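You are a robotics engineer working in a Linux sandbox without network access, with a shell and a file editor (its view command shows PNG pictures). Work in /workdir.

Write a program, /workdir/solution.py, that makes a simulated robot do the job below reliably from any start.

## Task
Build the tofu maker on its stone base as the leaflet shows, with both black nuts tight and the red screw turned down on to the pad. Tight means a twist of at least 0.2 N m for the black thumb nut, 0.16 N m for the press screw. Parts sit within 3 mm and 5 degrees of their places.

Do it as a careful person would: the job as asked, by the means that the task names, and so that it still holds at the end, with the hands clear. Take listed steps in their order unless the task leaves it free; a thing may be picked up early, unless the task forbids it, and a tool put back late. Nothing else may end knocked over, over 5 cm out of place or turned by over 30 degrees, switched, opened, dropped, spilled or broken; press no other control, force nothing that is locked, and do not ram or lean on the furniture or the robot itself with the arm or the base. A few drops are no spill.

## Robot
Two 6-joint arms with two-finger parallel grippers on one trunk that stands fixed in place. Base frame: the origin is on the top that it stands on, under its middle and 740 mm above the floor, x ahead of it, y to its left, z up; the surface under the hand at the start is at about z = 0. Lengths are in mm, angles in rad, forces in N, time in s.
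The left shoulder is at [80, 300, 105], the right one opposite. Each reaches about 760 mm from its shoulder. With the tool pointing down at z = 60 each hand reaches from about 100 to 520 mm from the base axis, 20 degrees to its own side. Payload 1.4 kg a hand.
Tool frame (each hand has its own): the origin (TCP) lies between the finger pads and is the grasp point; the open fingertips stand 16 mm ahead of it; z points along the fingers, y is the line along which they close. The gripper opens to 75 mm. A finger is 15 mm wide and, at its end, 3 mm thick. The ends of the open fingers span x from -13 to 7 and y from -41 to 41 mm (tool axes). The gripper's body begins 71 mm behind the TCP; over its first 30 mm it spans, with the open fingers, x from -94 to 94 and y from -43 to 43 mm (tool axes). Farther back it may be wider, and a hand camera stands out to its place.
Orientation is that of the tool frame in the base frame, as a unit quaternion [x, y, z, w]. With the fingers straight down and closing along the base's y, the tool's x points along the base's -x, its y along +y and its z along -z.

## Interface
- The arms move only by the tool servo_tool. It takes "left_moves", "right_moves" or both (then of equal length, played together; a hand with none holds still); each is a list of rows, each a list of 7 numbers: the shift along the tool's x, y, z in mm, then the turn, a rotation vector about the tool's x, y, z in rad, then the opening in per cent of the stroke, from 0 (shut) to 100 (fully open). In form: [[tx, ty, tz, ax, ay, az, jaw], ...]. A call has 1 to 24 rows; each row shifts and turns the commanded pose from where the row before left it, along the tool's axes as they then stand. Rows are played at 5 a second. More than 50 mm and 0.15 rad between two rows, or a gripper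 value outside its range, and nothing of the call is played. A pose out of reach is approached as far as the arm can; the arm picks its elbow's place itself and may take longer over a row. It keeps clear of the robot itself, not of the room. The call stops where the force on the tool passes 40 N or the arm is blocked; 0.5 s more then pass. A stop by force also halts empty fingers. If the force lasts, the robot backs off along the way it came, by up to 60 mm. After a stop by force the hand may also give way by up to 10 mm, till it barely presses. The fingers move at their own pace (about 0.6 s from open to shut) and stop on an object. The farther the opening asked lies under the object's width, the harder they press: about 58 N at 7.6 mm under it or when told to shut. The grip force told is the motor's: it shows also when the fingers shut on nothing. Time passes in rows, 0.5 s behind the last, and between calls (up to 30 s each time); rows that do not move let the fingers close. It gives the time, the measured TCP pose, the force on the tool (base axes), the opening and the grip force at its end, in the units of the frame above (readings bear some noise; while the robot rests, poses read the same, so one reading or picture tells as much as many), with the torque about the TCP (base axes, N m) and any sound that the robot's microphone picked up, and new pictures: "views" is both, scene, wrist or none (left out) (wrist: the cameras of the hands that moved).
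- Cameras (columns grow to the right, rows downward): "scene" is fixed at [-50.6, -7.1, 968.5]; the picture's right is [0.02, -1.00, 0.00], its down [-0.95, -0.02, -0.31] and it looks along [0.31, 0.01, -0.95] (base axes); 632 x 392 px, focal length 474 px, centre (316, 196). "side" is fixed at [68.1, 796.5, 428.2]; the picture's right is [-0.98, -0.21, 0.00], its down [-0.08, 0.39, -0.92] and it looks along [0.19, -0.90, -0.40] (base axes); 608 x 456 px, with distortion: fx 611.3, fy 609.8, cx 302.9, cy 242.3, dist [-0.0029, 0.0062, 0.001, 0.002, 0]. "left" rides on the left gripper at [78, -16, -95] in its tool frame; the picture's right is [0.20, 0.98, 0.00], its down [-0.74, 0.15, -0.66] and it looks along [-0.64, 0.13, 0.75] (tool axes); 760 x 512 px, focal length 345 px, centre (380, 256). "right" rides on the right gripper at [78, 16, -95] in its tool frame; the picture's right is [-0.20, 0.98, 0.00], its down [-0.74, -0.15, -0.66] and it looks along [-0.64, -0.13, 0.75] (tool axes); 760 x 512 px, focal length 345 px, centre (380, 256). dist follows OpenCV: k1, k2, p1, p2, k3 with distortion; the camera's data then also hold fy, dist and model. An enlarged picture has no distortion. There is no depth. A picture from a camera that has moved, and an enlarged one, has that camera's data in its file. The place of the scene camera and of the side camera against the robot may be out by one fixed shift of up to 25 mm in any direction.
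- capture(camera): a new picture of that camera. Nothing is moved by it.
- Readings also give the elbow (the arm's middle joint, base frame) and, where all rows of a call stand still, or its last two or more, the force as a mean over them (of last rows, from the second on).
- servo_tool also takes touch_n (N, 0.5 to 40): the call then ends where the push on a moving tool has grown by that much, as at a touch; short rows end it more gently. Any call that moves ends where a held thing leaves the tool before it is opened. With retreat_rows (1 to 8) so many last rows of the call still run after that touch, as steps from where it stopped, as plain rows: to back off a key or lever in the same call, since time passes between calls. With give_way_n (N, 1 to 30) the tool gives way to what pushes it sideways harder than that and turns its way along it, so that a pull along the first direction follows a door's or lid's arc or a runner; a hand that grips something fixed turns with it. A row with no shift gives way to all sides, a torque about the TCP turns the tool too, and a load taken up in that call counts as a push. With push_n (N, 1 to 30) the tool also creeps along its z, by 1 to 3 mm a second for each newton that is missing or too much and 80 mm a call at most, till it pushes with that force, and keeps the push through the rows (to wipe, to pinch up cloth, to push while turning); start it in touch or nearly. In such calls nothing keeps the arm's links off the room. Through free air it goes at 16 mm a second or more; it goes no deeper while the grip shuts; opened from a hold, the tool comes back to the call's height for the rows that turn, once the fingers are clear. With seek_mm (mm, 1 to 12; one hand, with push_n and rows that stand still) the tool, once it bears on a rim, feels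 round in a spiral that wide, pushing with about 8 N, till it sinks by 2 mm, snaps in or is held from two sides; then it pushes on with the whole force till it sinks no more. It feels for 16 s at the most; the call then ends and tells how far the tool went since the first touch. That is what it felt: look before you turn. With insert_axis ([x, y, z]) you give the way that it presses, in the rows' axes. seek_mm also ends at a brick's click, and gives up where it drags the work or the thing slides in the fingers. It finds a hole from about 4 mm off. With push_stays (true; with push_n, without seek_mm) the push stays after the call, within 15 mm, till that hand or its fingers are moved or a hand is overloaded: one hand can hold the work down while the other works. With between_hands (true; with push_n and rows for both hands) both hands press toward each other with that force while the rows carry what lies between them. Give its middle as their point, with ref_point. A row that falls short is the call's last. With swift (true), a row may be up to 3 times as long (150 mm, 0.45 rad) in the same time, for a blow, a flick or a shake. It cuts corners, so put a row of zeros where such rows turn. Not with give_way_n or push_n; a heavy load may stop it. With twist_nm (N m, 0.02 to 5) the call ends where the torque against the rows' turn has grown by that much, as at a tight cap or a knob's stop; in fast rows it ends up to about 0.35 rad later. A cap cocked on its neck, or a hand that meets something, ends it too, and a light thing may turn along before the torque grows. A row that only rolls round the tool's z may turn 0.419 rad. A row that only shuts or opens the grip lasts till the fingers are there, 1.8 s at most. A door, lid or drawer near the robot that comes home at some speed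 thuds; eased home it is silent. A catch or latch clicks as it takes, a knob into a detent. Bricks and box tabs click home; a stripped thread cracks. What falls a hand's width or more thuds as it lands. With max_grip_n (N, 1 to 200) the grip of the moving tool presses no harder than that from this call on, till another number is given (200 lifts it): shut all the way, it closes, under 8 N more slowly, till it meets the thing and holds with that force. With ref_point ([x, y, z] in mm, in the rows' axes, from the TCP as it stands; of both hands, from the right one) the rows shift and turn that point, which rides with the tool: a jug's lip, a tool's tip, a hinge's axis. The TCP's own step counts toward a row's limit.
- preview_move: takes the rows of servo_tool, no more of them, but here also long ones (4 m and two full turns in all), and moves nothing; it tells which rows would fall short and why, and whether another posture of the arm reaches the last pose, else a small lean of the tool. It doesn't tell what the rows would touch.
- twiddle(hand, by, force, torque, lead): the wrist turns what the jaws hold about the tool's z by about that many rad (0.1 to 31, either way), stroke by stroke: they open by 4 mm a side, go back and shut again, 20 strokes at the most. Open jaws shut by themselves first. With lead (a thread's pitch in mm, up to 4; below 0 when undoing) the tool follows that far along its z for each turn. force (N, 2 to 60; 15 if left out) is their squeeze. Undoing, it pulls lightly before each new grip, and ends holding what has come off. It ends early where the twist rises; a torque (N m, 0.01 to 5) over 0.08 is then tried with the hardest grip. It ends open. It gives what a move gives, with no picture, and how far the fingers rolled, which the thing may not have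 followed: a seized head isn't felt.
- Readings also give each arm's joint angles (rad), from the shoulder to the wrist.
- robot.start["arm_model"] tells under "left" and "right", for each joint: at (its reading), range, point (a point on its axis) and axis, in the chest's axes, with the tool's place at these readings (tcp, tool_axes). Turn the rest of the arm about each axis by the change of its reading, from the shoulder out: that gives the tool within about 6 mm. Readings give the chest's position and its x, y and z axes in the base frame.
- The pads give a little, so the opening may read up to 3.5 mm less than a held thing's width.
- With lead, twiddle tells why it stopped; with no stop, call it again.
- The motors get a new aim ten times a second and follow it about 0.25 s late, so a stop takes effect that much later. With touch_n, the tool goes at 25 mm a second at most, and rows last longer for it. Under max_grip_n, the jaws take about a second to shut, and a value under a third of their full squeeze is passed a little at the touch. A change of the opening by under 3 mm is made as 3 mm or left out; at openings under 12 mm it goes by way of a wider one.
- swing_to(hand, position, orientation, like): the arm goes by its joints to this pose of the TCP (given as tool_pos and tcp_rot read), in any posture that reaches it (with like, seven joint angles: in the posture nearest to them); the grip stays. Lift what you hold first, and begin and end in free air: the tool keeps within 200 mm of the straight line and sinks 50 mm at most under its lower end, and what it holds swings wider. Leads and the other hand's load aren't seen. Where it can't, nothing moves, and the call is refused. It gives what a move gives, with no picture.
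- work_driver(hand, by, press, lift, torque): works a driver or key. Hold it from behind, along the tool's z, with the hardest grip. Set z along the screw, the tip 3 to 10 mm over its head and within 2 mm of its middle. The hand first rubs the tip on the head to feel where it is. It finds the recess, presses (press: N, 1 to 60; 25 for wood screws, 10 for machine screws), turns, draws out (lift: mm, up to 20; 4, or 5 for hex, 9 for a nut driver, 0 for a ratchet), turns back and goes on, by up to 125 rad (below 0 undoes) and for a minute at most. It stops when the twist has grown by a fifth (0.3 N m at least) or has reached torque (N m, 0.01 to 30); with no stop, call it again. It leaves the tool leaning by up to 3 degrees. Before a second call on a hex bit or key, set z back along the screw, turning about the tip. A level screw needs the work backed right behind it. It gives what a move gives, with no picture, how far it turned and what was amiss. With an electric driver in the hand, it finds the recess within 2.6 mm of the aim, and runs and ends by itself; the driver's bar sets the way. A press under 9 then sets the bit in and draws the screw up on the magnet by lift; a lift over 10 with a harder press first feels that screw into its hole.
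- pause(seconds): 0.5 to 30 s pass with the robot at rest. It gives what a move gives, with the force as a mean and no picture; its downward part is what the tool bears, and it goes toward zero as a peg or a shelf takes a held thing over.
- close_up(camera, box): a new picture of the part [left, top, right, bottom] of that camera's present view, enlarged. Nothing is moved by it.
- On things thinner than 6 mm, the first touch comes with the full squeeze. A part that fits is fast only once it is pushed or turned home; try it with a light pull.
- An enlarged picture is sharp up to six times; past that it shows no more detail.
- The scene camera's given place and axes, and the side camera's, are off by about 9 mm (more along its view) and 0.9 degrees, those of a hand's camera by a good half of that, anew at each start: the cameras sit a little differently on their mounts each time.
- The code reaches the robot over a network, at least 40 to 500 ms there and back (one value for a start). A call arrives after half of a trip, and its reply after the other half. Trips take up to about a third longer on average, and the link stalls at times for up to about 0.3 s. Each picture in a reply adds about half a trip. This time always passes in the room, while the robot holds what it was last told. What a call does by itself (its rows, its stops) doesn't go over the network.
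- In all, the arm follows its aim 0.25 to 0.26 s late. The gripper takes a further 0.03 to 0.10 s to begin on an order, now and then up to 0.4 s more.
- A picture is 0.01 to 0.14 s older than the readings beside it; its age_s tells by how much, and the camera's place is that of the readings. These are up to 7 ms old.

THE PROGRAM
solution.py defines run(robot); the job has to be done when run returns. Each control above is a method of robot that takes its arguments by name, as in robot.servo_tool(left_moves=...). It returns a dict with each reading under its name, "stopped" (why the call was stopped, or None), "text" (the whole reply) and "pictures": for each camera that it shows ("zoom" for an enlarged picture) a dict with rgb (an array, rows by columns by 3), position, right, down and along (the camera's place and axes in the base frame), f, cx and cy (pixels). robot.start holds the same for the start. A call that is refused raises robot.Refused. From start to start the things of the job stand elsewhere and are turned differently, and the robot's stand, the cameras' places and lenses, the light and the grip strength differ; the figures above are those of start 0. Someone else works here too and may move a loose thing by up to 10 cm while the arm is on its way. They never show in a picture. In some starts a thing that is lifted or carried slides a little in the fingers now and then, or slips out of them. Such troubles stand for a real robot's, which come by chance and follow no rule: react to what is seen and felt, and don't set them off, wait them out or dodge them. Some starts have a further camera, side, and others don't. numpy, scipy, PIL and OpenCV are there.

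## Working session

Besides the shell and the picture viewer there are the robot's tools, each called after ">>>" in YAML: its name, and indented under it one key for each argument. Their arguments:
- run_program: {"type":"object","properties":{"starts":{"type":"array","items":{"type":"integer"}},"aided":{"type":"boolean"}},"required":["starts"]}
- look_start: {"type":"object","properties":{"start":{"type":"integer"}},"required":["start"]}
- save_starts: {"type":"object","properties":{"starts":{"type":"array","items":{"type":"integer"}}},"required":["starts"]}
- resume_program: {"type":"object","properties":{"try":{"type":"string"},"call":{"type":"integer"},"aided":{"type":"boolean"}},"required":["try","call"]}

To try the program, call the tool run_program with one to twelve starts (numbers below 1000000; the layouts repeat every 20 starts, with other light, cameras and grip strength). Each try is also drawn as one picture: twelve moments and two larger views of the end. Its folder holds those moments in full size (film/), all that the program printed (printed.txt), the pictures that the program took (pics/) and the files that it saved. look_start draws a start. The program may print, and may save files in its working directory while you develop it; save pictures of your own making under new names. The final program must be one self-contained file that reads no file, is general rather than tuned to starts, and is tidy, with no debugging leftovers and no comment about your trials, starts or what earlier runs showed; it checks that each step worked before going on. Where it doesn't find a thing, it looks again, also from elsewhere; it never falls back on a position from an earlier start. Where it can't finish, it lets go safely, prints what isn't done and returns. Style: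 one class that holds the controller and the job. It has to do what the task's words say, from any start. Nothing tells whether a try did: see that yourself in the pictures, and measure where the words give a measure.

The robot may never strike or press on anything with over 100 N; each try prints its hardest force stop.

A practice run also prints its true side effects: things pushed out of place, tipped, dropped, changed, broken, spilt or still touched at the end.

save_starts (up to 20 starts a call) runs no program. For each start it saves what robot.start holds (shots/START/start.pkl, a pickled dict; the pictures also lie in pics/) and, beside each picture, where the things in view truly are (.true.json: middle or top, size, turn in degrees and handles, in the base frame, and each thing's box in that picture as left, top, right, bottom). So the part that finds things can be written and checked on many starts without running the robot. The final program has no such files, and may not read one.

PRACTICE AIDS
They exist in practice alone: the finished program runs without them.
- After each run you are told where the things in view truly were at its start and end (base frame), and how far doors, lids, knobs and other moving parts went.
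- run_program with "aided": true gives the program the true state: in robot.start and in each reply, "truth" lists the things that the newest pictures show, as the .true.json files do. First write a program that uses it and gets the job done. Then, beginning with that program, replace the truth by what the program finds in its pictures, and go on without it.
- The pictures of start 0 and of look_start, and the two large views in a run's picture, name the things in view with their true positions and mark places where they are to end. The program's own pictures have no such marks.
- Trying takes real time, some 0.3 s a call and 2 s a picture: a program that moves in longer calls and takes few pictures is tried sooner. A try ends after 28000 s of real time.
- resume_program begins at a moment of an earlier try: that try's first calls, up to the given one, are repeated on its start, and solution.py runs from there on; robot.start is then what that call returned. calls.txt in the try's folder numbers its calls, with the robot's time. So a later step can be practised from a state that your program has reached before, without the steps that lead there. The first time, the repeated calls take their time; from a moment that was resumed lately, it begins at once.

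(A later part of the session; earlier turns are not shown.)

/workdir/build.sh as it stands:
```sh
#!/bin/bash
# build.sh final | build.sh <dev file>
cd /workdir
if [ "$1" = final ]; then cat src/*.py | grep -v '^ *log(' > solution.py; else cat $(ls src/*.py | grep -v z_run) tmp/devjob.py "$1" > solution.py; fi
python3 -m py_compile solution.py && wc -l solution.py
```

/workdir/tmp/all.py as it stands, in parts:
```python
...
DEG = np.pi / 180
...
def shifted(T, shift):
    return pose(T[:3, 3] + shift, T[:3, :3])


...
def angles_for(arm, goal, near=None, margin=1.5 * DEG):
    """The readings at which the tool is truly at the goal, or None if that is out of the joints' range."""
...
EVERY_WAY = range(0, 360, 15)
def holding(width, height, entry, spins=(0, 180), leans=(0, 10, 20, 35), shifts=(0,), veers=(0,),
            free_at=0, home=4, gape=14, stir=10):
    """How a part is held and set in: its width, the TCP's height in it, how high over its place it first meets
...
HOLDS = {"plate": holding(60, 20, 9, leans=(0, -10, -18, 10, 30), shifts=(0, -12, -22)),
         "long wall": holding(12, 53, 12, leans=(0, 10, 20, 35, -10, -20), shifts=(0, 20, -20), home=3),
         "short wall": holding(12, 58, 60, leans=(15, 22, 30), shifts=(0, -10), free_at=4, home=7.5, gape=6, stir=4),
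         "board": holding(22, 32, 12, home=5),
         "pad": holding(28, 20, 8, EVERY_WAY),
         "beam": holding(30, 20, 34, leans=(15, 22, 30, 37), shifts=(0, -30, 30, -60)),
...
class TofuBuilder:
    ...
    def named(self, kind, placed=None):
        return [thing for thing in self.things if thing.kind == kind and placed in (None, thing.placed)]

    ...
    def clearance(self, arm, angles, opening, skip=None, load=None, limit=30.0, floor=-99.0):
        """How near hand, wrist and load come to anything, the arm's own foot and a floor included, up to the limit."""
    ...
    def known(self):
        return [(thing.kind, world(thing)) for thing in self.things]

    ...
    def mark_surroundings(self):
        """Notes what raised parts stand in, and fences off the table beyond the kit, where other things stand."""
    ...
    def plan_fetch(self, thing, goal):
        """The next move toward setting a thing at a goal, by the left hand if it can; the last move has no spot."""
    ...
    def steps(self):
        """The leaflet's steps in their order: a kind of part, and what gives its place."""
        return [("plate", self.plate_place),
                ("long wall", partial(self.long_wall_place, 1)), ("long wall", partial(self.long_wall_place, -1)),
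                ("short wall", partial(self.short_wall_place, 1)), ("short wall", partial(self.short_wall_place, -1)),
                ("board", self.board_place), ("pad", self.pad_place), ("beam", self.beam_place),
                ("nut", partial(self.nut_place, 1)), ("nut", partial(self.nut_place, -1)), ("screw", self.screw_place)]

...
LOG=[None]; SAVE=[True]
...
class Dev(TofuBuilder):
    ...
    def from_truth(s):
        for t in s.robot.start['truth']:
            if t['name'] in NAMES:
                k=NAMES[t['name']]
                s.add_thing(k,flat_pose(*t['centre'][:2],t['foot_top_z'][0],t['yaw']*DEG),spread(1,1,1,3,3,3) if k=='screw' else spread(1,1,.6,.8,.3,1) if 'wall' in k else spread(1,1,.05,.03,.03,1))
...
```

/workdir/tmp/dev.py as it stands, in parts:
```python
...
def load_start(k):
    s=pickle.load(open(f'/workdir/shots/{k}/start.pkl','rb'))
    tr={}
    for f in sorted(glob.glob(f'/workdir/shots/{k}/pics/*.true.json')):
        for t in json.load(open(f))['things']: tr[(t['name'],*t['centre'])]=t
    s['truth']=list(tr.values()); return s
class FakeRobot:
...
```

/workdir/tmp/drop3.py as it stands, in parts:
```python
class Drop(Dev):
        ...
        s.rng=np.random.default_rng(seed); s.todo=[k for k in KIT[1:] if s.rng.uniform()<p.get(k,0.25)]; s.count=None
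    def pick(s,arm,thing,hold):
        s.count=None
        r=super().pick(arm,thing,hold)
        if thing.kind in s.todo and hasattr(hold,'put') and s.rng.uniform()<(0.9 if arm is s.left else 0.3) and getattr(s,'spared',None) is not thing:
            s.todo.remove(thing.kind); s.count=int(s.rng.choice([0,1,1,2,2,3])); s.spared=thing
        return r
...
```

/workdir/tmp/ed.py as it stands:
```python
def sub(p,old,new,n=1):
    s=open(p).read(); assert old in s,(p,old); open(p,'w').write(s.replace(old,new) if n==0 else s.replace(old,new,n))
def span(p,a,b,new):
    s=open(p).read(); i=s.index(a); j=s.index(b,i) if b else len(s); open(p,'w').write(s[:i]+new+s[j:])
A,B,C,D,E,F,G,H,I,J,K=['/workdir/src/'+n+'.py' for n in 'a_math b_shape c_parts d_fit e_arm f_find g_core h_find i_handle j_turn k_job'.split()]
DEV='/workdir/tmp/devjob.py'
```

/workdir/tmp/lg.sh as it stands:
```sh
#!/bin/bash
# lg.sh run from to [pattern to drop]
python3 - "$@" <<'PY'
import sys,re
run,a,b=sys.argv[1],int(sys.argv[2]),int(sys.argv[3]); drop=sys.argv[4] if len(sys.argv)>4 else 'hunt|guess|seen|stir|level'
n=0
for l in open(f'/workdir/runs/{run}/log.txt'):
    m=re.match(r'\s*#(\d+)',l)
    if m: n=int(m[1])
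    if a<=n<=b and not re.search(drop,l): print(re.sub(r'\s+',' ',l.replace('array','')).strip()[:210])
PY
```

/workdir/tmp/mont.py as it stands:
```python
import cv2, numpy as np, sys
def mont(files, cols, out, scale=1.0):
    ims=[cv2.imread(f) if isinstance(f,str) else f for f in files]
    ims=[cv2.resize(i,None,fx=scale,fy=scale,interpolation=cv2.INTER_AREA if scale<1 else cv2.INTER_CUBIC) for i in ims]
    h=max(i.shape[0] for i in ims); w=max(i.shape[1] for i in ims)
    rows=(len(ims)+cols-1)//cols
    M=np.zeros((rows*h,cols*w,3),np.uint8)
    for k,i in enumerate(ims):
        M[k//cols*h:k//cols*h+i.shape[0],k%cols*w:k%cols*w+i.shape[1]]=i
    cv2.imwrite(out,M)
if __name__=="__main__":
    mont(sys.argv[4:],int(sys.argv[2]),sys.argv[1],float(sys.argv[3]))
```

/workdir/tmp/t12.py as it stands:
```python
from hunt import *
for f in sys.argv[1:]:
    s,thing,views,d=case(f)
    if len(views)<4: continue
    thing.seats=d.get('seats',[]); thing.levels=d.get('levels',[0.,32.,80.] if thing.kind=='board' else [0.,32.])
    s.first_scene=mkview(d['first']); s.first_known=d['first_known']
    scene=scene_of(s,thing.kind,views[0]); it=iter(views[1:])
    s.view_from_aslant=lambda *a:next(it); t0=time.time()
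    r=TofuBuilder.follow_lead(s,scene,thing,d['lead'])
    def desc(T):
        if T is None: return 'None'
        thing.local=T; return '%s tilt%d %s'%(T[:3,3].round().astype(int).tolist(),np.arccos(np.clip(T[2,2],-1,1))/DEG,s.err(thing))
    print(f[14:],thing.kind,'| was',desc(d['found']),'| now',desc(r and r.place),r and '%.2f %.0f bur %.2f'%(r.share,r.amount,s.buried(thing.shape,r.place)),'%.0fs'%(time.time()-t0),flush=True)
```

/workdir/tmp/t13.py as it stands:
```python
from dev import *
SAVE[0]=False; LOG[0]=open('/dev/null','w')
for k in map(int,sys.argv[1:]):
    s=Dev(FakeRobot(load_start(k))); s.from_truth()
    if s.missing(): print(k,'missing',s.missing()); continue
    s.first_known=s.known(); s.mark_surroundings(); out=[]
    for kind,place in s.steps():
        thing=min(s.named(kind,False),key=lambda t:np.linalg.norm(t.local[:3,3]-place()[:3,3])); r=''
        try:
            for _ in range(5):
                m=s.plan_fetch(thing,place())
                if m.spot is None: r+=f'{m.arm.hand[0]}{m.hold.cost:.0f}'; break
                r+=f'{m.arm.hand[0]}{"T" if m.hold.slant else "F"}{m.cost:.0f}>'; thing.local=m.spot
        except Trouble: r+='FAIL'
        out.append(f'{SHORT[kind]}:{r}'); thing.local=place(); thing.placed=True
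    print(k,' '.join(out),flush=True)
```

```bash
cd /workdir/tmp; export OMP_NUM_THREADS=1; cat > t14.py <<'E'
from dev import *
SAVE[0]=False; LOG[0]=open('/dev/null','w')
s=Dev(FakeRobot(load_start(8))); s.from_truth(); s.first_known=s.known(); s.mark_surroundings()
for kind,place in s.steps():
    thing=min(s.named(kind,False),key=lambda t:np.linalg.norm(t.local[:3,3]-place()[:3,3]))
    if kind=='pad': break
    thing.local=place(); thing.placed=True
for arm in s.arms:
    for k,(aw,g) in enumerate(HOLDS['pad'].grips):
        row=[]
        for spin in HOLDS['pad'].spins:
            T=thing.local@spin@g; qs=[angles_for(arm,shifted(T,Z*r),None,2.5*DEG) for r in (1,12,25,50)]
            row.append('  .' if any(q is None for q in qs) else '%3.0f'%min(s.clearance(arm,q,46,thing,None,14) for q in qs))
        print(arm.hand[0],k,''.join(row))
m=s.plan_fetch(thing,place()); T=thing.local@m.hold.take@m.hold.grip; print(m.arm.hand,m.hold.width,T[:3,3],T[:3,2].round(2).tolist(),T[:3,0].round(2).tolist(),m.spot[:3,3],m.spot[:3,2])
E
python3 t14.py; grep -l "" ../runs/*_start{8,28,48,68,88,108,128}/printed.txt 2>/dev/null | while read f; do echo $f; tail -2 $f | cut -c1-200; done
```

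```text
l 0 -27-26-19-10-23-27-17 -3  .  .  .  .  .  .  .-62-73-75-77-71-65-48-35-28
l 1 -28-32-32-25-21-29-20  .  .  .  .  .  .  .  .  .-72-65-65-70-65-48-35-28
l 2 -28-33-41-39-39-41-42  .  .  .  .  .  .  .  .  .-56-49-49-54-61-48-35-28
l 3 -28-33-45-56-71-70  .  .  .  .  .  .  .  .  .  .  .-21-21-27-37-40-35-28
r 0   .  .-19-10  1-11-30-27-10-18-25-28-28-33-45-62-73-75-77  .  .  .  .  .
r 1   .  .  .-25-15-13-30-24-24-31-32-28-28-33-45-62-72-65  .  .  .  .  .  .
r 2   .  .  .-39-39-41-42-39-38-41-35-28-28-33-45-60-56-49  .  .  .  .  .  .
r 3   .  .  .  .-71-70-69-73-57-48-35-28-28-33-40-38-28  .  .  .  .  .  .  .
right 28 [92.7 26.7 23.7] [-0.21, 0.03, -0.98] [-0.97, 0.12, 0.21] [215.3 -22.1   0. ] [0. 0. 1.]
../runs/007_start8/printed.txt
76.6 right cmd [ 250. -450.  200.] err [ 1.   -3.4  -2.2  -0.06  0.03 -0.05] F [0.9, -0.4, -0.6] None
77.5 right cmd [ 250. -450.  200.] err [ 1.   -3.4  -2.2  -0.06  0.03 -0.05] F [-0.4, -0.9, -1.0] None
../runs/042_start8/printed.txt
the right arm was stopped: out of reach; trying again
Not done (the right arm was stopped: out of reach): beam, board, long wall, short wall, short wall, screw, pad, nut, nut, long wall.
../runs/027_start48/printed.txt
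FAIL 189 Trouble('the long wall does not go in')
../runs/029_start68/printed.txt
no hand can get a view of a place; giving up
Not done (too many mishaps): plate, long wall, long wall, short wall, short wall, board, pad, beam, nut, nut, screw.
../runs/030_start88/printed.txt
the plate is not seen where it was; trying again
The tofu maker is built.
```

View /workdir/shots/8/pics/000_scene.png

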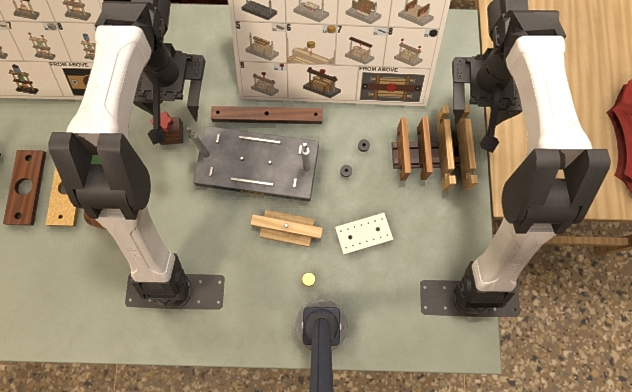

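```bash
cd /workdir/tmp; export OMP_NUM_THREADS=1; python3 - <<'E'
from ed import *
sub(G,'"pad": holding(28, 20, 8, EVERY_WAY),','"pad": holding(28, 20, 8, EVERY_WAY, (0, 10, 20, 35, -10, -18)),')
E
python3 t14.py
```

```text
l 0 -27-26-19-10-23-27-17 -3  .  .  .  .  .  .  .-62-73-75-77-71-65-48-35-28
l 1 -28-32-32-25-21-29-20  .  .  .  .  .  .  .  .  .-72-65-65-70-65-48-35-28
l 2 -28-33-41-39-39-41-42  .  .  .  .  .  .  .  .  .-56-49-49-54-61-48-35-28
l 3 -28-33-45-56-71-70  .  .  .  .  .  .  .  .  .  .  .-21-21-27-37-40-35-28
l 4 -25-18 -9 -7-24-23-15  0  .  .  .  .  .  .  .-62-73-75-73-74-65-48-35-28
l 5 -21-11  0-10 -8 -5  2  9  .  .  .  .  .  .  .-62-75-75-77-77-65-48-35-28
r 0   .  .-19-10  1-11-30-27-10-18-25-28-28-33-45-62-73-75-77  .  .  .  .  .
r 1   .  .  .-25-15-13-30-24-24-31-32-28-28-33-45-62-72-65  .  .  .  .  .  .
r 2   .  .  .-39-39-41-42-39-38-41-35-28-28-33-45-60-56-49  .  .  .  .  .  .
r 3   .  .  .  .-71-70-69-73-57-48-35-28-28-33-40-38-28  .  .  .  .  .  .  .
r 4   .  . -9  2  7 -7-22-24-12-12-17-24-28-33-45-62-73-75-73  .  .  .  .  .
r 5   .  .  0 12  9 -4 -8-10  .  .  .  .  .-38-52-62-74-75-77  .  .  .  .  .Traceback (most recent call last):
  File "/workdir/tmp/t14.py", line 15, in <module>
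    m=s.plan_fetch(thing,place()); T=thing.local@m.hold.take@m.hold.grip; print(m.arm.hand,m.hold.width,T[:3,3],T[:3,2].round(2).tolist(),T[:3,0].round(2).tolist(),m.spot[:3,3],m.spot[:3,2])
                                                                                                                                                                    ~~~~~~^^^^^^
TypeError: 'NoneType' object is not subscriptable
```

```bash
cd /workdir; cat > tmp/drop4.py <<'E'
E
sed 's/^    def pick(s,arm,thing,hold):/    def survey(s):\n        super().survey()\n        if s.named("pad")[0].local[0,3]<105: s.todo=[]\n    def pick(s,arm,thing,hold):/' tmp/drop3.py > tmp/drop4.py; ./build.sh tmp/drop4.py
```

```text
2578 solution.py
```

>>> run_program:
  starts: [8,28,216,202,12,14,17]
  aided: true

```text
start 8: the program ran to its end; ended at 1704 s after 639 calls; force stops 0; side effects: none; picture: runs/043_start8/film.png
truly, at the start (base frame, mm): tofu maker base middle [332.0, 145.0, 88.0], turned -97.0 degrees; drain plate middle [187.0, -85.0, 6.0], turned -72.0 degrees; long mould wall middle [367.0, -253.0, 40.0], turned 3.0 degrees; short mould wall middle [363.0, -165.0, 40.0], turned 3.0 degrees; long mould wall middle [369.0, -297.0, 40.0], turned 3.0 degrees; short mould wall middle [365.0, -209.0, 40.0], turned 3.0 degrees; pressing board middle [194.0, 75.0, 20.0], turned -100.0 degrees; pressure pad middle [90.0, 27.0, 8.0], turned -67.0 degrees; cross beam middle [447.0, 130.0, 10.0], turned -90.0 degrees; black thumb nut middle [321.0, -47.0, 8.0], turned -72.0 degrees; black thumb nut middle [380.0, -84.0, 8.0], turned -56.0 degrees; press screw middle [402.0, 341.0, 41.0], turned -83.0 degrees; screw stand middle [402.0, 341.0, 16.0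], turned -83.0 degrees; drying rack middle [366.0, -231.0, 10.0], turned 3.0 degrees; green leaf glass middle [305.0, 460.0, 38.0], turned -90.0 degrees; amber tea flask middle [210.0, 460.0, 33.0], turned -90.0 degrees
truly, at the end (base frame, mm): tofu maker base middle [331.0, 145.0, 88.0], turned -97.0 degrees; drain plate middle [331.0, 145.0, 38.0], turned -97.0 degrees; long mould wall middle [294.0, 149.0, 62.0], turned -97.0 degrees; short mould wall middle [338.0, 205.0, 62.0], turned -7.0 degrees; long mould wall middle [367.0, 140.0, 62.0], turned -97.0 degrees; short mould wall middle [323.0, 84.0, 62.0], turned 173.0 degrees; pressing board middle [331.0, 145.0, 100.0], turned 83.0 degrees; pressure pad middle [330.0, 145.0, 120.0], turned 119.0 degrees; cross beam middle [331.0, 145.0, 152.0], turned -97.0 degrees; black thumb nut middle [344.0, 252.0, 170.0], turned -45.0 degrees; black thumb nut middle [319.0, 38.0, 170.0], turned -20.0 degrees; press screw middle [331.0, 145.0, 163.0], turned -44.0 degrees; green leaf glass middle [305.0, 460.0, 38.0], turned -90.0 degrees; amber tea flask middle [210.0, 460.0, 33.0], turned -90.0 degrees; screw stand middle [399.0, 342.0, 16.0], turned -84.0 degrees; drying rack middle [366.0, -232.0, 10.0], turned 3.0 degrees
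the long wall slipped out of the right hand; trying again
 found [367, -254, 10] 0 (1 -1 0)
the nut is not seen where it was; trying again
 found [297, -136, 0] 0 (1 -1 0)
The tofu maker is built.

start 28: the program ran to its end; ended at 1585 s after 578 calls; force stops 0; side effects: none; picture: runs/043_start28/film.png
truly, at the start (base frame, mm): tofu maker base middle [332.0, 145.0, 88.0], turned -97.0 degrees; drain plate middle [187.0, -85.0, 6.0], turned -72.0 degrees; long mould wall middle [367.0, -253.0, 40.0], turned 3.0 degrees; short mould wall middle [363.0, -165.0, 40.0], turned 3.0 degrees; long mould wall middle [369.0, -297.0, 40.0], turned 3.0 degrees; short mould wall middle [365.0, -209.0, 40.0], turned 3.0 degrees; pressing board middle [194.0, 75.0, 20.0], turned -100.0 degrees; pressure pad middle [90.0, 27.0, 8.0], turned -67.0 degrees; cross beam middle [447.0, 130.0, 10.0], turned -90.0 degrees; black thumb nut middle [321.0, -47.0, 8.0], turned -72.0 degrees; black thumb nut middle [380.0, -84.0, 8.0], turned -56.0 degrees; press screw middle [402.0, 341.0, 41.0], turned -83.0 degrees; screw stand middle [402.0, 341.0, 16.0], turned -83.0 degrees; drying rack middle [366.0, -231.0, 10.0], turned 3.0 degrees; green leaf glass middle [305.0, 460.0, 38.0], turned -90.0 degrees; amber tea flask middle [210.0, 460.0, 33.0], turned -90.0 degrees
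truly, at the end (base frame, mm): tofu maker base middle [331.0, 145.0, 88.0], turned -97.0 degrees; drain plate middle [331.0, 145.0, 38.0], turned -97.0 degrees; long mould wall middle [294.0, 150.0, 62.0], turned -97.0 degrees; short mould wall middle [338.0, 207.0, 62.0], turned -7.0 degrees; long mould wall middle [368.0, 141.0, 62.0], turned -97.0 degrees; short mould wall middle [324.0, 85.0, 62.0], turned -7.0 degrees; pressing board middle [331.0, 144.0, 100.0], turned 83.0 degrees; pressure pad middle [331.0, 145.0, 120.0], turned 119.0 degrees; cross beam middle [331.0, 146.0, 152.0], turned -97.0 degrees; black thumb nut middle [344.0, 252.0, 170.0], turned -59.0 degrees; black thumb nut middle [319.0, 38.0, 170.0], turned -33.0 degrees; press screw middle [331.0, 146.0, 163.0], turned -44.0 degrees; green leaf glass middle [305.0, 460.0, 38.0], turned -90.0 degrees; amber tea flask middle [210.0, 460.0, 33.0], turned -90.0 degrees; screw stand middle [400.0, 341.0, 16.0], turned -84.0 degrees; drying rack middle [366.0, -231.0, 10.0], turned 3.0 degrees
The tofu maker is built.

start 216: the program ran to its end; ended at 1782 s after 720 calls; force stops 0; side effects: none; picture: runs/043_start216/film.png
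truly, at the start (base frame, mm): tofu maker base middle [330.0, 128.0, 88.0], turned -92.0 degrees; drain plate middle [254.0, -85.0, 6.0], turned -79.0 degrees; long mould wall middle [250.0, -268.0, 40.0], turned -6.0 degrees; short mould wall middle [259.0, -181.0, 40.0], turned -6.0 degrees; long mould wall middle [246.0, -312.0, 40.0], turned -6.0 degrees; short mould wall middle [255.0, -225.0, 40.0], turned -6.0 degrees; pressing board middle [173.0, 159.0, 20.0], turned -94.0 degrees; pressure pad middle [160.0, -11.0, 8.0], turned -64.0 degrees; cross beam middle [434.0, 147.0, 10.0], turned -89.0 degrees; black thumb nut middle [411.0, -47.0, 8.0], turned -78.0 degrees; black thumb nut middle [368.0, -145.0, 8.0], turned -110.0 degrees; press screw middle [172.0, 280.0, 41.0], turned -82.0 degrees; drying rack middle [253.0, -247.0, 10.0], turned -6.0 degrees; green leaf glass middle [305.0, 460.0, 38.0], turned -90.0 degrees; screw stand middle [172.0, 280.0, 16.0], turned -82.0 degrees; amber tea flask middle [210.0, 460.0, 33.0], turned -90.0 degrees
truly, at the end (base frame, mm): tofu maker base middle [330.0, 128.0, 88.0], turned -92.0 degrees; drain plate middle [330.0, 128.0, 38.0], turned 88.0 degrees; long mould wall middle [293.0, 129.0, 62.0], turned 88.0 degrees; short mould wall middle [331.0, 189.0, 62.0], turned 178.0 degrees; long mould wall middle [366.0, 127.0, 62.0], turned 88.0 degrees; short mould wall middle [327.0, 67.0, 62.0], turned 178.0 degrees; pressing board middle [329.0, 127.0, 100.0], turned -92.0 degrees; pressure pad middle [329.0, 128.0, 120.0], turned -78.0 degrees; cross beam middle [330.0, 129.0, 152.0], turned -92.0 degrees; black thumb nut middle [333.0, 236.0, 170.0], turned -70.0 degrees; black thumb nut middle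 [327.0, 20.0, 170.0], turned -63.0 degrees; press screw middle [330.0, 129.0, 163.0], turned -98.0 degrees; green leaf glass middle [305.0, 460.0, 38.0], turned -90.0 degrees; amber tea flask middle [210.0, 460.0, 33.0], turned -90.0 degrees; drying rack middle [252.0, -247.0, 10.0], turned -5.0 degrees; screw stand middle [171.0, 280.0, 16.0], turned -82.0 degrees
DROP long wall [248, -270, 126] .; trying again
 found [249, -269, 10] 0 (1 -1 0)
DROP short wall [209, 0, 185] .; trying again
 found [209, -1, 0] 0 (2 -1 0)
DROP pad [332, 127, 113] .; trying again
 found [332, 128, 112] 0 (2 -0 0)
DROP beam [369, 134, 213] .; trying again
 found [367, 135, 92] 0 (2 -0 -0)
The tofu maker is built.

start 202: the program ran to its end; ended at 1766 s after 642 calls; force stops 0; side effects: none; picture: runs/043_start202/film.png
truly, at the start (base frame, mm): tofu maker base middle [334.0, 134.0, 88.0], turned -97.0 degrees; drain plate middle [248.0, -87.0, 6.0], turned -92.0 degrees; long mould wall middle [237.0, -268.0, 40.0], turned -7.0 degrees; short mould wall middle [249.0, -181.0, 40.0], turned -7.0 degrees; long mould wall middle [232.0, -311.0, 40.0], turned -7.0 degrees; short mould wall middle [243.0, -224.0, 40.0], turned -7.0 degrees; pressing board middle [161.0, 127.0, 20.0], turned -105.0 degrees; pressure pad middle [147.0, -17.0, 8.0], turned -107.0 degrees; cross beam middle [447.0, 130.0, 10.0], turned -90.0 degrees; black thumb nut middle [425.0, -68.0, 8.0], turned -66.0 degrees; black thumb nut middle [312.0, -48.0, 8.0], turned -81.0 degrees; press screw middle [354.0, 335.0, 41.0], turned -100.0 degrees; screw stand middle [354.0, 335.0, 16.0], turned -100.0 degrees; drying rack middle [240.0, -246.0, 10.0], turned -7.0 degrees;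 green leaf glass middle [305.0, 460.0, 38.0], turned -90.0 degrees; amber tea flask middle [210.0, 460.0, 33.0], turned -90.0 degrees
truly, at the end (base frame, mm): tofu maker base middle [334.0, 134.0, 88.0], turned -97.0 degrees; drain plate middle [334.0, 134.0, 38.0], turned 83.0 degrees; long mould wall middle [297.0, 138.0, 62.0], turned 83.0 degrees; short mould wall middle [341.0, 195.0, 62.0], turned 174.0 degrees; long mould wall middle [371.0, 130.0, 62.0], turned -96.0 degrees; short mould wall middle [327.0, 74.0, 62.0], turned 174.0 degrees; pressing board middle [333.0, 135.0, 100.0], turned 83.0 degrees; pressure pad middle [333.0, 136.0, 120.0], turned -114.0 degrees; cross beam middle [334.0, 134.0, 152.0], turned -97.0 degrees; black thumb nut middle [321.0, 27.0, 170.0], turned -66.0 degrees; black thumb nut middle [348.0, 241.0, 170.0], turned -64.0 degrees; press screw middle [334.0, 134.0, 163.0], turned -56.0 degrees; green leaf glass middle [305.0, 460.0, 38.0], turned -90.0 degrees; screw stand middle [352.0, 335.0, 16.0], turned -100.0 degrees; amber tea flask middle [210.0, 460.0, 33.0], turned -90.0 degrees; drying rack middle [240.0, -246.0, 10.0], turned -8.0 degrees
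DROP plate [242, -86, 110] .; trying again
 found [250, -90, 0] 0 (2 -1 -0)
DROP short wall [342, 194, 173] .; trying again
 found [343, 197, 59] 5 (2 -0 0 tilt6)
The tofu maker is built.

start 12: the program ran to its end; ended at 1950 s after 716 calls; force stops 0; side effects: none; picture: runs/043_start12/film.png
truly, at the start (base frame, mm): tofu maker base middle [336.0, 150.0, 88.0], turned -93.0 degrees; drain plate middle [280.0, -64.0, 6.0], turned -93.0 degrees; long mould wall middle [276.0, -262.0, 40.0], turned 4.0 degrees; short mould wall middle [270.0, -174.0, 40.0], turned 4.0 degrees; long mould wall middle [278.0, -306.0, 40.0], turned 4.0 degrees; short mould wall middle [273.0, -218.0, 40.0], turned 4.0 degrees; pressing board middle [189.0, 175.0, 20.0], turned -103.0 degrees; pressure pad middle [202.0, -107.0, 8.0], turned -92.0 degrees; cross beam middle [447.0, 130.0, 10.0], turned -90.0 degrees; black thumb nut middle [363.0, -57.0, 8.0], turned -64.0 degrees; black thumb nut middle [411.0, -91.0, 8.0], turned -90.0 degrees; press screw middle [164.0, 298.0, 41.0], turned -93.0 degrees; drying rack middle [274.0, -240.0, 10.0], turned 4.0 degrees; green leaf glass middle [305.0, 460.0, 38.0], turned -90.0 degrees; screw stand middle [164.0, 298.0, 16.0], turned -93.0 degrees; amber tea flask middle [210.0, 460.0, 33.0], turned -90.0 degrees
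truly, at the end (base frame, mm): tofu maker base middle [336.0, 150.0, 88.0], turned -93.0 degrees; drain plate middle [336.0, 150.0, 38.0], turned -93.0 degrees; long mould wall middle [299.0, 152.0, 62.0], turned -94.0 degrees; short mould wall middle [339.0, 211.0, 62.0], turned 176.0 degrees; long mould wall middle [373.0, 148.0, 62.0], turned 86.0 degrees; short mould wall middle [331.0, 89.0, 62.0], turned 176.0 degrees; pressing board middle [336.0, 149.0, 100.0], turned 86.0 degrees; pressure pad middle [336.0, 150.0, 120.0], turned -118.0 degrees; cross beam middle [336.0, 151.0, 152.0], turned -93.0 degrees; black thumb nut middle [343.0, 258.0, 170.0], turned 9.0 degrees; black thumb nut middle [330.0, 43.0, 170.0], turned -61.0 degrees; press screw middle [336.0, 151.0, 163.0], turned -96.0 degrees; green leaf glass middle [305.0, 460.0, 38.0], turned -90.0 degrees; amber tea flask middle [210.0, 460.0, 33.0], turned -90.0 degrees; screw stand middle [164.0, 296.0, 16.0], turned -93.0 degrees; drying rack middle [274.0, -240.0, 10.0], turned 4.0 degrees
the long wall slipped out of the left hand; trying again
 found [202, -23, 7] 90 (1 0 -1 tilt90)
DROP short wall [341, 211, 94] .; trying again
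 found [341, 211, 46] 13 (1 -1 0 tilt13)
DROP beam [447, 135, 36] .; trying again
 found [449, 134, 0] 0 (2 0 -0)
The tofu maker is built.

start 14: the program ran to its end; ended at 1372 s after 473 calls; force stops 0; side effects: none; picture: runs/043_start14/film.png
truly, at the start (base frame, mm): tofu maker base middle [349.0, 138.0, 88.0], turned -89.0 degrees; drain plate middle [277.0, -87.0, 6.0], turned -78.0 degrees; long mould wall middle [227.0, -272.0, 40.0], turned 1.0 degrees; short mould wall middle [225.0, -184.0, 40.0], turned 1.0 degrees; long mould wall middle [228.0, -316.0, 40.0], turned 1.0 degrees; short mould wall middle [226.0, -228.0, 40.0], turned 1.0 degrees; pressing board middle [218.0, 100.0, 20.0], turned -76.0 degrees; pressure pad middle [172.0, -87.0, 8.0], turned -97.0 degrees; cross beam middle [470.0, 136.0, 10.0], turned -96.0 degrees; black thumb nut middle [424.0, -79.0, 8.0], turned -117.0 degrees; black thumb nut middle [364.0, -28.0, 8.0], turned -96.0 degrees; press screw middle [196.0, 247.0, 41.0], turned -86.0 degrees; drying rack middle [227.0, -250.0, 10.0], turned 1.0 degrees; green leaf glass middle [305.0, 460.0, 38.0], turned -90.0 degrees; screw stand middle [196.0, 247.0, 16.0], turned -86.0 degrees; amber tea flask middle [210.0, 460.0, 33.0], turned -90.0 degrees
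truly, at the end (base frame, mm): tofu maker base middle [349.0, 138.0, 88.0], turned -89.0 degrees; drain plate middle [348.0, 138.0, 38.0], turned 91.0 degrees; long mould wall middle [311.0, 136.0, 62.0], turned -89.0 degrees; short mould wall middle [225.0, -184.0, 40.0], turned 1.0 degrees; long mould wall middle [386.0, 138.0, 62.0], turned -89.0 degrees; short mould wall middle [226.0, -228.0, 40.0], turned 1.0 degrees; pressing board middle [218.0, 100.0, 20.0], turned -76.0 degrees; pressure pad middle [172.0, -87.0, 8.0], turned -97.0 degrees; cross beam middle [470.0, 136.0, 10.0], turned -96.0 degrees; black thumb nut middle [424.0, -79.0, 8.0], turned -117.0 degrees; black thumb nut middle [364.0, -28.0, 8.0], turned -96.0 degrees; press screw middle [196.0, 247.0, 41.0], turned -86.0 degrees; green leaf glass middle [305.0, 460.0, 38.0], turned -90.0 degrees; amber tea flask middle [210.0, 460.0, 33.0], turned -90.0 degrees; drying rack middle [227.0, -250.0, 10.0], turned 1.0 degrees; screw stand middle [196.0, 247.0, 16.0], turned -86.0 degrees
DROP plate [231, -38, 122] .; trying again
 found [229, -39, 0] 0 (2 -1 0)
the short wall is not seen where it was; trying again
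the short wall is not found; trying again
the short wall is not found; trying again
the short wall is not found; trying again
the short wall is not found; trying again
the short wall is not found; trying again
the short wall is not found; trying again
Not done (the short wall is not found): short wall, beam, board, short wall, screw, pad, nut, nut.

start 17: the program ran to its end; ended at 1723 s after 618 calls; force stops 0; side effects: none; picture: runs/043_start17/film.png
truly, at the start (base frame, mm): tofu maker base middle [338.0, 130.0, 88.0], turned -91.0 degrees; drain plate middle [200.0, -86.0, 6.0], turned -78.0 degrees; long mould wall middle [321.0, -268.0, 40.0], turned -13.0 degrees; short mould wall middle [341.0, -183.0, 40.0], turned -13.0 degrees; long mould wall middle [311.0, -311.0, 40.0], turned -13.0 degrees; short mould wall middle [331.0, -226.0, 40.0], turned -13.0 degrees; pressing board middle [184.0, 161.0, 20.0], turned -96.0 degrees; pressure pad middle [165.0, 20.0, 8.0], turned -95.0 degrees; cross beam middle [465.0, 55.0, 10.0], turned -93.0 degrees; black thumb nut middle [302.0, -85.0, 8.0], turned -89.0 degrees; black thumb nut middle [404.0, -39.0, 8.0], turned -61.0 degrees; press screw middle [237.0, 314.0, 41.0], turned -108.0 degrees; drying rack middle [326.0, -247.0, 10.0], turned -13.0 degrees; screw stand middle [237.0, 314.0, 16.0], turned -108.0 degrees; green leaf glass middle [305.0, 460.0, 38.0], turned -90.0 degrees; amber tea flask middle [210.0, 460.0, 33.0], turned -90.0 degrees
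truly, at the end (base frame, mm): tofu maker base middle [338.0, 130.0, 88.0], turned -91.0 degrees; drain plate middle [339.0, 130.0, 38.0], turned -91.0 degrees; long mould wall middle [302.0, 130.0, 62.0], turned 89.0 degrees; short mould wall middle [339.0, 190.0, 62.0], turned 179.0 degrees; long mould wall middle [376.0, 128.0, 62.0], turned 89.0 degrees; short mould wall middle [337.0, 68.0, 62.0], turned 179.0 degrees; pressing board middle [338.0, 130.0, 100.0], turned -91.0 degrees; pressure pad middle [338.0, 130.0, 120.0], turned -115.0 degrees; cross beam middle [337.0, 129.0, 152.0], turned -91.0 degrees; black thumb nut middle [336.0, 22.0, 170.0], turned -42.0 degrees; black thumb nut middle [340.0, 238.0, 170.0], turned -58.0 degrees; press screw middle [337.0, 129.0, 163.0], turned -45.0 degrees; green leaf glass middle [305.0, 460.0, 38.0], turned -90.0 degrees; screw stand middle [237.0, 314.0, 16.0], turned -108.0 degrees; amber tea flask middle [210.0, 460.0, 33.0], turned -90.0 degrees; drying rack middle [326.0, -247.0, 10.0], turned -13.0 degrees
DROP short wall [338, 67, 95] .; trying again
 found [340, 66, 32] 1 (2 -0 0 tilt2)
DROP beam [464, 59, 152] .; trying again
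 found [447, 59, 0] 0 (2 -1 -0)
The tofu maker is built.
```

```bash
cd /workdir; grep -n "TROUBLE\|DROP\|FOUND\|FOLLOW\|LEAD\|INSPECT\|PICK" runs/043_start14/log.txt | sed 's/  */ /g' | cut -c1-170 | sed -n 18,62p
```

```text
388:PICK right long wall [ 228.8 -314.8 9.5]
420:INSPECT long wall 0.77 88 [ 4.2 -0.9 -2. 0. 2.2 -1.3] [0.77]
424:PICK left long wall [234.2 -39.4 0. ]
471:INSPECT long wall 0.83 84 [-0.6 -0.1 -0.4 0.3 0. 0.1] [0.83]
478:PICK right short wall [ 226.6 -184.7 10.5]
483:TROUBLE 173 the short wall is not seen where it was
486:INSPECT short wall 0.00 0 [ 0.2 -0.4 -0.1 0.2 0. 0. ] [0.0, 0.0, 0.33]
489:INSPECT short wall 0.50 26 [ 0.5 -0.3 -0. 0.1 0.2 0. ] [0.5, 0.35]
494:INSPECT short wall 0.36 9 [ 0.2 -0.5 0.1 0.2 -0.3 0.1] [0.36, 0.28]
520:FOLLOW short wall [ 219.2 -351.7 20.2] [0.4 0.4 0.8]
540:LEAD 1 [ 220. -352.7 19.5] [0.4 0.5 0.8] 0.58 54 0.05
541:FOLLOW short wall [ 226.4 -184.6 10. ] [0. 0. 1.]
561:LEAD 1 [ 205. -333.9 54.5] [1. 0.1 0. ] 0.63 44 0.03
562:FOLLOW short wall [ 190. -180. 10.] [0. 0. 1.]
582:LEAD 1 [ 265.3 -350.1 18.9] [-0.3 0.5 0.8] 0.63 70 -0.02
583:FOLLOW short wall [ 300. -250. 10.] [0. 0. 1.]
605:LEAD 1 [ 225.8 -166.6 43.5] [ 0. -0.8 -0.5] 0.37 16 0.15
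608:INSPECT short wall 0.39 46 [ 0.5 -2.8 -6.1 -3.4 -1.1 -0.3] [0.33, 0.39, 0.28, 0.3, 0.33]
630:LEAD 2 [ 241.7 -191.8 65.9] [ 0.1 -0.3 -0.9] 0.19 22 0.06
631:FOLLOW short wall [200. -40. 10.] [0. 0. 1.]
653:LEAD 1 [ 225.4 -182.2 59.1] [ 0. -0.1 -1. ] 0.49 24 -0.04
654:FOLLOW short wall [400. -60. 10.] [0. 0. 1.]
676:LEAD 1 [ 230. -193.2 63.4] [-0. 0.1 -1. ] 0.54 14 -0.01
677:FOLLOW short wall [190. 140. 10.] [0. 0. 1.]
699:LEAD 1 [284.7 158.8 3.7] [-0.1 0.1 1. ] 0.36 36 -0.04
700:FOLLOW short wall [340. 140. 10.] [0. 0. 1.]
720:LEAD 1 [ 226.2 -179.5 60. ] [ 0. -0. -1.] 0.76 24 -0.02
725:INSPECT short wall 0.87 69 [ 0.1 1.2 0.4 1.4 -0.1 0. ] [0.0, 0.45, 0.59, 0.1, 0.6, 0.58, 0.0, 0.87]
747:LEAD 2 [ 226.4 -181.2 2.2] [ 0. -0. 1.] 0.61 25 -0.01
748:FOLLOW short wall [450. 130. 10.] [0. 0. 1.]
769:LEAD 1 [326.1 105.2 35.2] [0.6 0.6 0.4] 0.24 6 0.00
770:FOLLOW short wall [300. 320. 10.] [0. 0. 1.]
792:LEAD 1 [248.4 543.5 4.9] [ 0.2 -0.4 0.9] 0.54 62 -0.02
793:TROUBLE 209 the short wall is not found
819:FOLLOW short wall [ 213.4 -347.7 27.4] [0.5 0.4 0.7]
839:LEAD 1 [ 241.9 -321.3 71.7] [-0.6 -0.4 -0.7] 0.65 78 0.04
864:LEAD 2 [ 247.3 -504.1 66.6] [-1. -0.1 0. ] 0.46 35 0.09
889:LEAD 3 [ 225.4 -578.2 63.3] [-0.5 0.8 0.4] 0.38 51 0.02
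890:FOLLOW short wall [ 226.4 -184.6 10. ] [0. 0. 1.]
910:LEAD 1 [ 272.7 -332.9 50.8] [-1. 0.1 0.2] 0.67 57 0.02
934:LEAD 2 [ 159.2 -473.9 31.8] [0.5 0.4 0.8] 0.55 15 0.03
935:FOLLOW short wall [ 190. -180. 10.] [0. 0. 1.]
957:LEAD 1 [ 203.6 -344. 27.4] [0.6 0.5 0.7] 0.70 65 -0.01
982:LEAD 2 [ 148.7 -452.1 28.5] [-0. 1. 0.1] 0.74 20 0.04
1007:LEAD 3 [ 243.8 -504.8 66.7] [ 1. 0. -0.2] 0.45 35 0.02
```

```bash
cd /workdir; tmp/lg.sh 043_start14 168 181 'hunt|guess|stir|level' | cut -c1-170; cd runs/043_start14; ls o017*.jpg o018*.jpg; python3 - <<'E'
import cv2,glob,numpy as np
fs=sorted(glob.glob('o017[2-9].jpg')+glob.glob('o018[0-1].jpg'))[:6]; print(fs)
ims=[cv2.resize(cv2.imread(f),(608,410),interpolation=cv2.INTER_AREA) for f in fs]
while len(ims)<6: ims.append(ims[0]*0)
cv2.imwrite('/workdir/tmp/m14.png',np.vstack([np.hstack(ims[i:i+2]) for i in (0,2,4)]))
E
```

```text
#168 left at [388.4 159.7 158. ] miss [ 0.2 0.3 -0.3 0.2 0.3 0.1] F [-3.5 -0.1 -2.9]
#169 left at [359.1 157.9 157.6] miss [-0.1 0.8 0.2 -0.2 -0.1 0.2] F [-2. 0.7 -0.7]
#170 t=422.7 cpu0.3 seen B75(1 -0 -0) Bm97(1 -0 -0) L84(2 0 0) L71! N90(1 -0 -0) N84(2 0 0) P95(2 -1 -0)
#170 left at [357.4 159.2 130.8] miss [ 1.7 -0.7 1.8 -0. -0.1 -0.2] F [ 3. -2.5 1.6]
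INSPECT long wall 0.83 84 [-0.6 -0.1 -0.4 0.3 0. 0.1] [0.83]
#170 t=422.7 cpu0.3 seen B75(1 -0 -0) Bm96(1 -0 -0) Bd87(1 -1 -0) L84(2 0 0) L85(2 0 0) N91(1 -0 -0) N84(2 0 0) P95(1 -0 -0)
SET long wall [ 1. 1.1 0. 0. -0.1 0.2]
#170 t=422.7 cpu0.3 seen B74(1 -0 -0) Bm96(1 -0 -0) Bd93(1 -1 -0) L84(2 0 0) L85(2 0 -0) N91(1 -0 -0) N84(2 0 0) P95(1 -0 -0)
INSTALL short wall call 170 t 422.7 cpu 104
MOVE short wall right 12 0.0 [ 0. 0. 58.] (([190., -20., 0.]), ([0., 0., 1.]))
PICK right short wall [ 226.6 -184.7 10.5]
#171 left at [358.1 158.3 226.1] miss [-0.4 1.5 -1.1 0.2 0.3 -0.1] F [ 1.2 0.4 -0.3]
#172 left at [288.7 371.1 226.1] miss [ 1.3 -1. -1.1 -0.1 0. -0.2] F [ 0.5 -1.7 1.3]
#173 t=434.5 cpu0.4 seen B74(1 -0 -0) Bm90(1 -0 -0) L66(2 0 0) N84(1 0 0) N83(2 0 0)
#173 right at [ 229.6 -183.7 121.4] miss [-2.5 -0.5 -1.8 -0.2 0.3 -0. ] F [ 2.5 -0.6 1.8]
TROUBLE 173 the short wall is not seen where it was
#174 t=437.6 cpu0.4 seen B63(1 -1 -0) Bm85(1 -0 -0) Bd70(1 -1 -0) L75(2 0 0) S79(2 -1 0) Pd83(2 -1 0) N79(2 -0 0)
#174 right at [ 220.2 -189.8 126.3] miss [-0.2 0.1 0.8 0.2 -0.3 0.1] F [-1.9 0.1 -1.7]
INSPECT short wall 0.00 0 [ 0.2 -0.4 -0.1 0.2 0. 0. ] [0.0, 0.0, 0.33]
#175 t=442.4 cpu0.1 seen S83(1 -1 0) N88(2 -0 0)
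#175 right at [ 194.9 -158.1 119.3] miss [ 1. -0.5 -0.1 0.1 -0.1 -0.3] F [ 0.2 -1.7 -0.2]
INSPECT short wall 0.50 26 [ 0.5 -0.3 -0. 0.1 0.2 0. ] [0.5, 0.35]
#176 right at [ 195.7 -158.2 192.4] miss [-1. 0.1 2. 0.3 -0.1 -0.1] F [ 1.8 -0.3 0.6]
#178 right at [ 238.8 -221.2 196. ] miss [ 2.1 -0.7 -1.6 0.1 0.6 0.1] F [0.2 2.2 0.3]
#179 t=456.1 cpu0.8 seen B68(1 -1 -0) Bm90(1 -0 -0) Bd76(1 -1 -0) L45(1 0 0) L74(1 0 0) S32! Sc54(0 -1 0) N75(1 -0 0) N89(1 -0 0) P62(1 -0 -0)
#179 right at [ 240.8 -222.5 118.2] miss [ 1.4 -0.7 1.2 0. -0.2 0.2] F [-1. -0.2 1.4]
INSPECT short wall 0.36 9 [ 0.2 -0.5 0.1 0.2 -0.3 0.1] [0.36, 0.28]
#180 right at [ 292.4 -368.7 224.8] miss [-2.5 -1. 0.1 0.1 -0.3 0.1] F [-0.7 1. -1. ]
FOLLOW short wall [ 219.2 -351.7 20.2] [0.4 0.4 0.8]
o0170.jpg
o0173.jpg
o0174.jpg
o0175.jpg
o0179.jpg
o0185.jpg
o0186.jpg
o0187.jpg
['o0173.jpg', 'o0174.jpg', 'o0175.jpg', 'o0179.jpg']
```

View /workdir/tmp/m14.png

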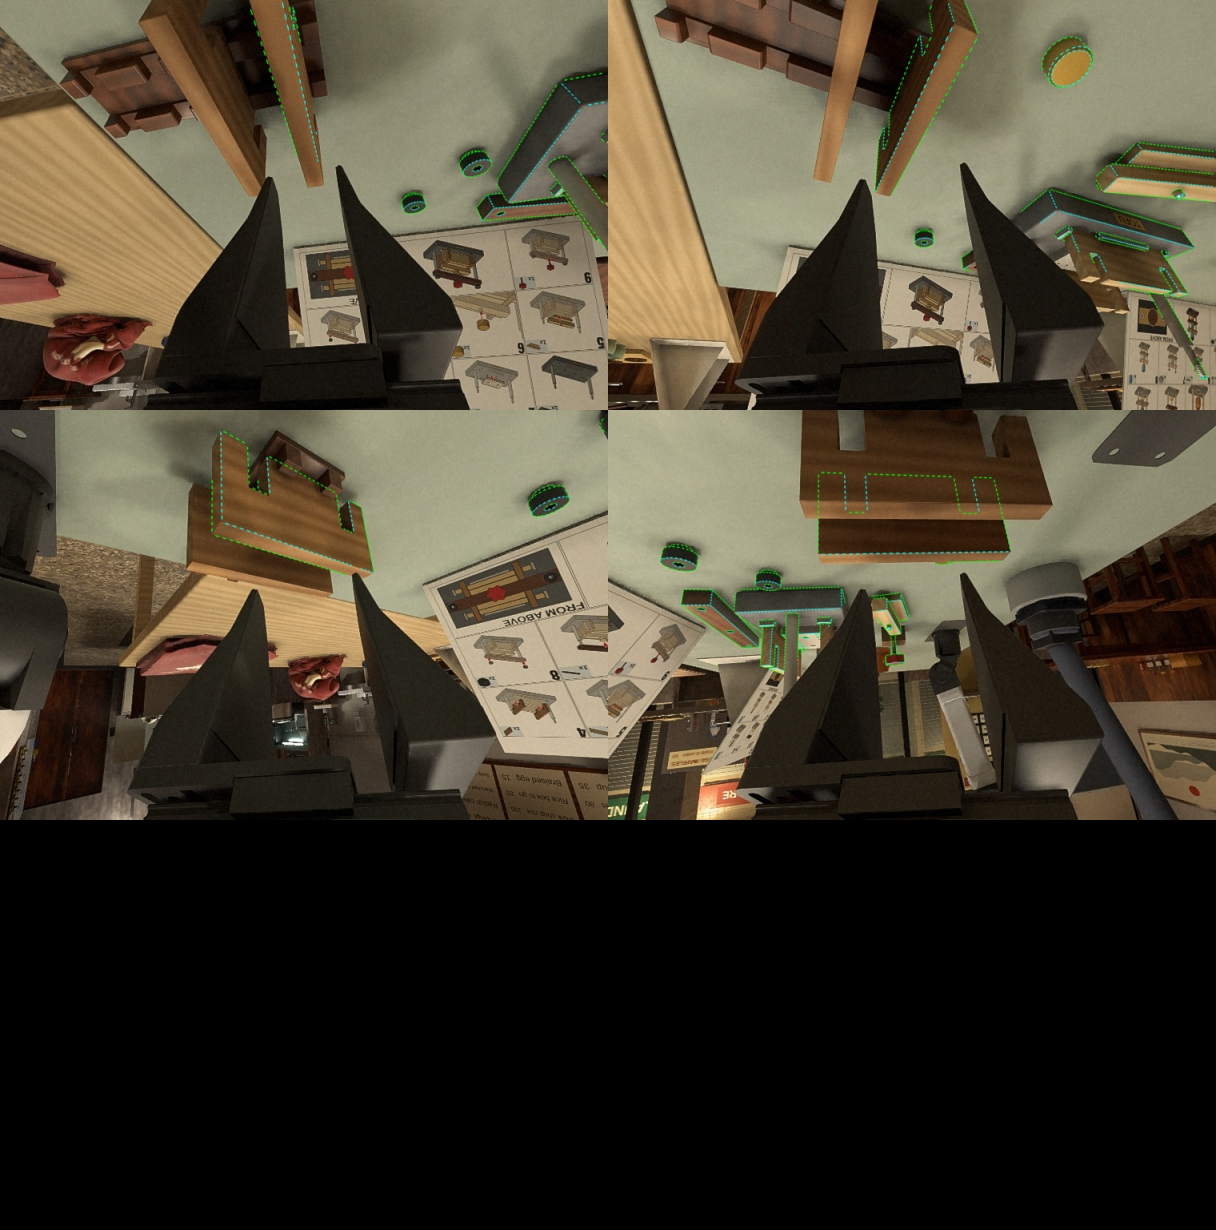

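```bash
cd /workdir; grep -n "TROUBLE\|DROP\|FOUND\|FOLLOW\|LEAD\|INSPECT\|PICK\|DISCOVER" runs/043_start14/log.txt | sed 's/  */ /g' | cut -c1-170 | sed -n 1,17p; grep "guess short" runs/043_start14/log.txt | head -14| sed 's/  */ /g'; grep "seen" runs/043_start14/log.txt | grep -o "#[0-9]*\| S[0-9]*[!(][^)]*)\?" | tr '\n' ' ' | sed 's/ #/\n#/g' | grep S | cut -c1-70 | head -30
```

```text
90:DISCOVER cpu 7.4 missing []
98:PICK right plate [278.1 -86.3 -0. ]
130:INSPECT plate 0.85 135 [ 0.5 -0.4 -0.8 0.2 -0.6 -0.2] [0.85]
134:PICK left plate [230.7 -40.1 -0.1]
146:DROP plate [230.9 -37.7 122.3]
147:TROUBLE 39 .
179:FOLLOW plate [229.2 -39. 0.6] [0. 0. 1.]
205:LEAD 1 [229.7 -38.8 -0.5] [-0. -0. 1.] 0.94 139 0.75
208:INSPECT plate 0.89 268 [ -1.6 -0.8 -122. 3.5 1.1 -0. ] [0.11, 0.08, 0.13, 0.12, 0.07, 0.07, 0.06, 0.06, 0.1, 0.12, 0.15, 0.15, 0.11, 0.11, 0.09, 0.12, 0.12, 0.19, 0.1
235:LEAD 2 [229.3 -38.5 0.2] [-0. -0. 1.] 0.89 268 0.57
265:LEAD 3 [229.3 -38.5 0.2] [-0. -0. 1.] 0.90 401 0.48
267:FOUND plate [229.3 -38.5 0.2] z axis [-0.0, -0.0, 1.0] 0.90 (2 -1 0)
270:PICK left plate [229.3 -38.5 0.2]
303:INSPECT plate 0.95 127 [ 0.1 0.4 -0.5 -0.1 0.7 -0. ] [0.95]
310:PICK right long wall [ 228.6 -272.5 10.2]
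341:INSPECT long wall 0.80 89 [-0. -0.6 -0.5 -0.4 -0.5 0.1] [0.8]
345:PICK left long wall [208.6 -19.7 -0. ]
 guess short wall [ 232.3 -197.7 7.1] 0.87 67 1.00 0.50
 guess short wall [ 233.4 -241.8 7.2] 0.82 64 1.00 0.52
 guess short wall [ 232. -197.4 8. ] 0.86 67 1.00 0.51
 guess short wall [ 233.1 -241.4 8.1] 0.82 65 1.00 0.52
 guess short wall [ 231.6 -197. 8.9] 0.86 67 1.00 0.51
 guess short wall [ 232.7 -198.1 6. ] 0.86 66 1.00 0.50
 guess short wall [ 233.8 -242.2 6.3] 0.82 64 1.00 0.52
 guess short wall [ 233.4 -241.8 7.2] 0.82 64 1.00 0.52
 guess short wall [ 233.1 -241.4 8.1] 0.82 65 1.00 0.52
 guess short wall [ 233.8 -242.2 6.3] 0.82 64 1.00 0.52
 guess short wall [ 261.1 -240.4 8.5] 0.45 35 0.75 0.38
 guess short wall [ 232.7 -241. 9. ] 0.83 65 1.00 0.52
 guess short wall [ 231.8 -197. 8.9] 0.86 67 1.00 0.51
 guess short wall [ 203.5 -246. 7.9] 0.29 23 0.59 0.31
#8  S90(8 -15 -3)  S88(8 -15 -2)
#9  S90(6 -1 0)  S75(6 -1 -0)
#11  S82(2 -0 0)
#20  S61(2 0 -1)
#21  S76(2 0 0)  S45(2 0 -1)
#22  S32! Pd79(2 -0 0)
#24  S81(2 0 0)  S62(2 0 -1)
#31  S90(2 0 0)  S69(2 -0 -1)
#31  S90(2 0 0)  S66(2 -0 -1)
#33  S96(2 -0 0)
#34  S47(2 -0 -1)
#37  S37! Pd85(2 -0 0)
#47  S66(2 -0 -1)
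#48  S76(2 -0 0)
#51  S91(2 -0 0)
#55  S80(2 0 0)  S45(2 -0 -1)
#59  S86(2 0 0)  S44(2 -0 -1)
#73  S82(2 -0 0)  S70(2 -0 -1)
#73  S82(2 -0 0)  S65(2 -0 -1)
#73  S83(2 -0 0)
#76  S70(2 -0 0)  S58(2 -0 -1)
#77  S75(2 -0 0)  S44(2 -0 -0)
#78  S73(2 -0 0)  S41! N88(2 0 -0)
#80  S75(2 -0 0)  S33! N70(1 0 0)
#87  S74(1 -1 0)  S14! Pd78(1 -1 -0)
#94  S80(1 -1 0)  S84(2 -1 0)
#94  S88(1 -1 0)  S57(2 -1 0)
#96  S68(1 -1 0)
#97  S24! Pd82(2 -2 -0)
#98  S57(2 -1 0)  S49(1 -1 0)
```

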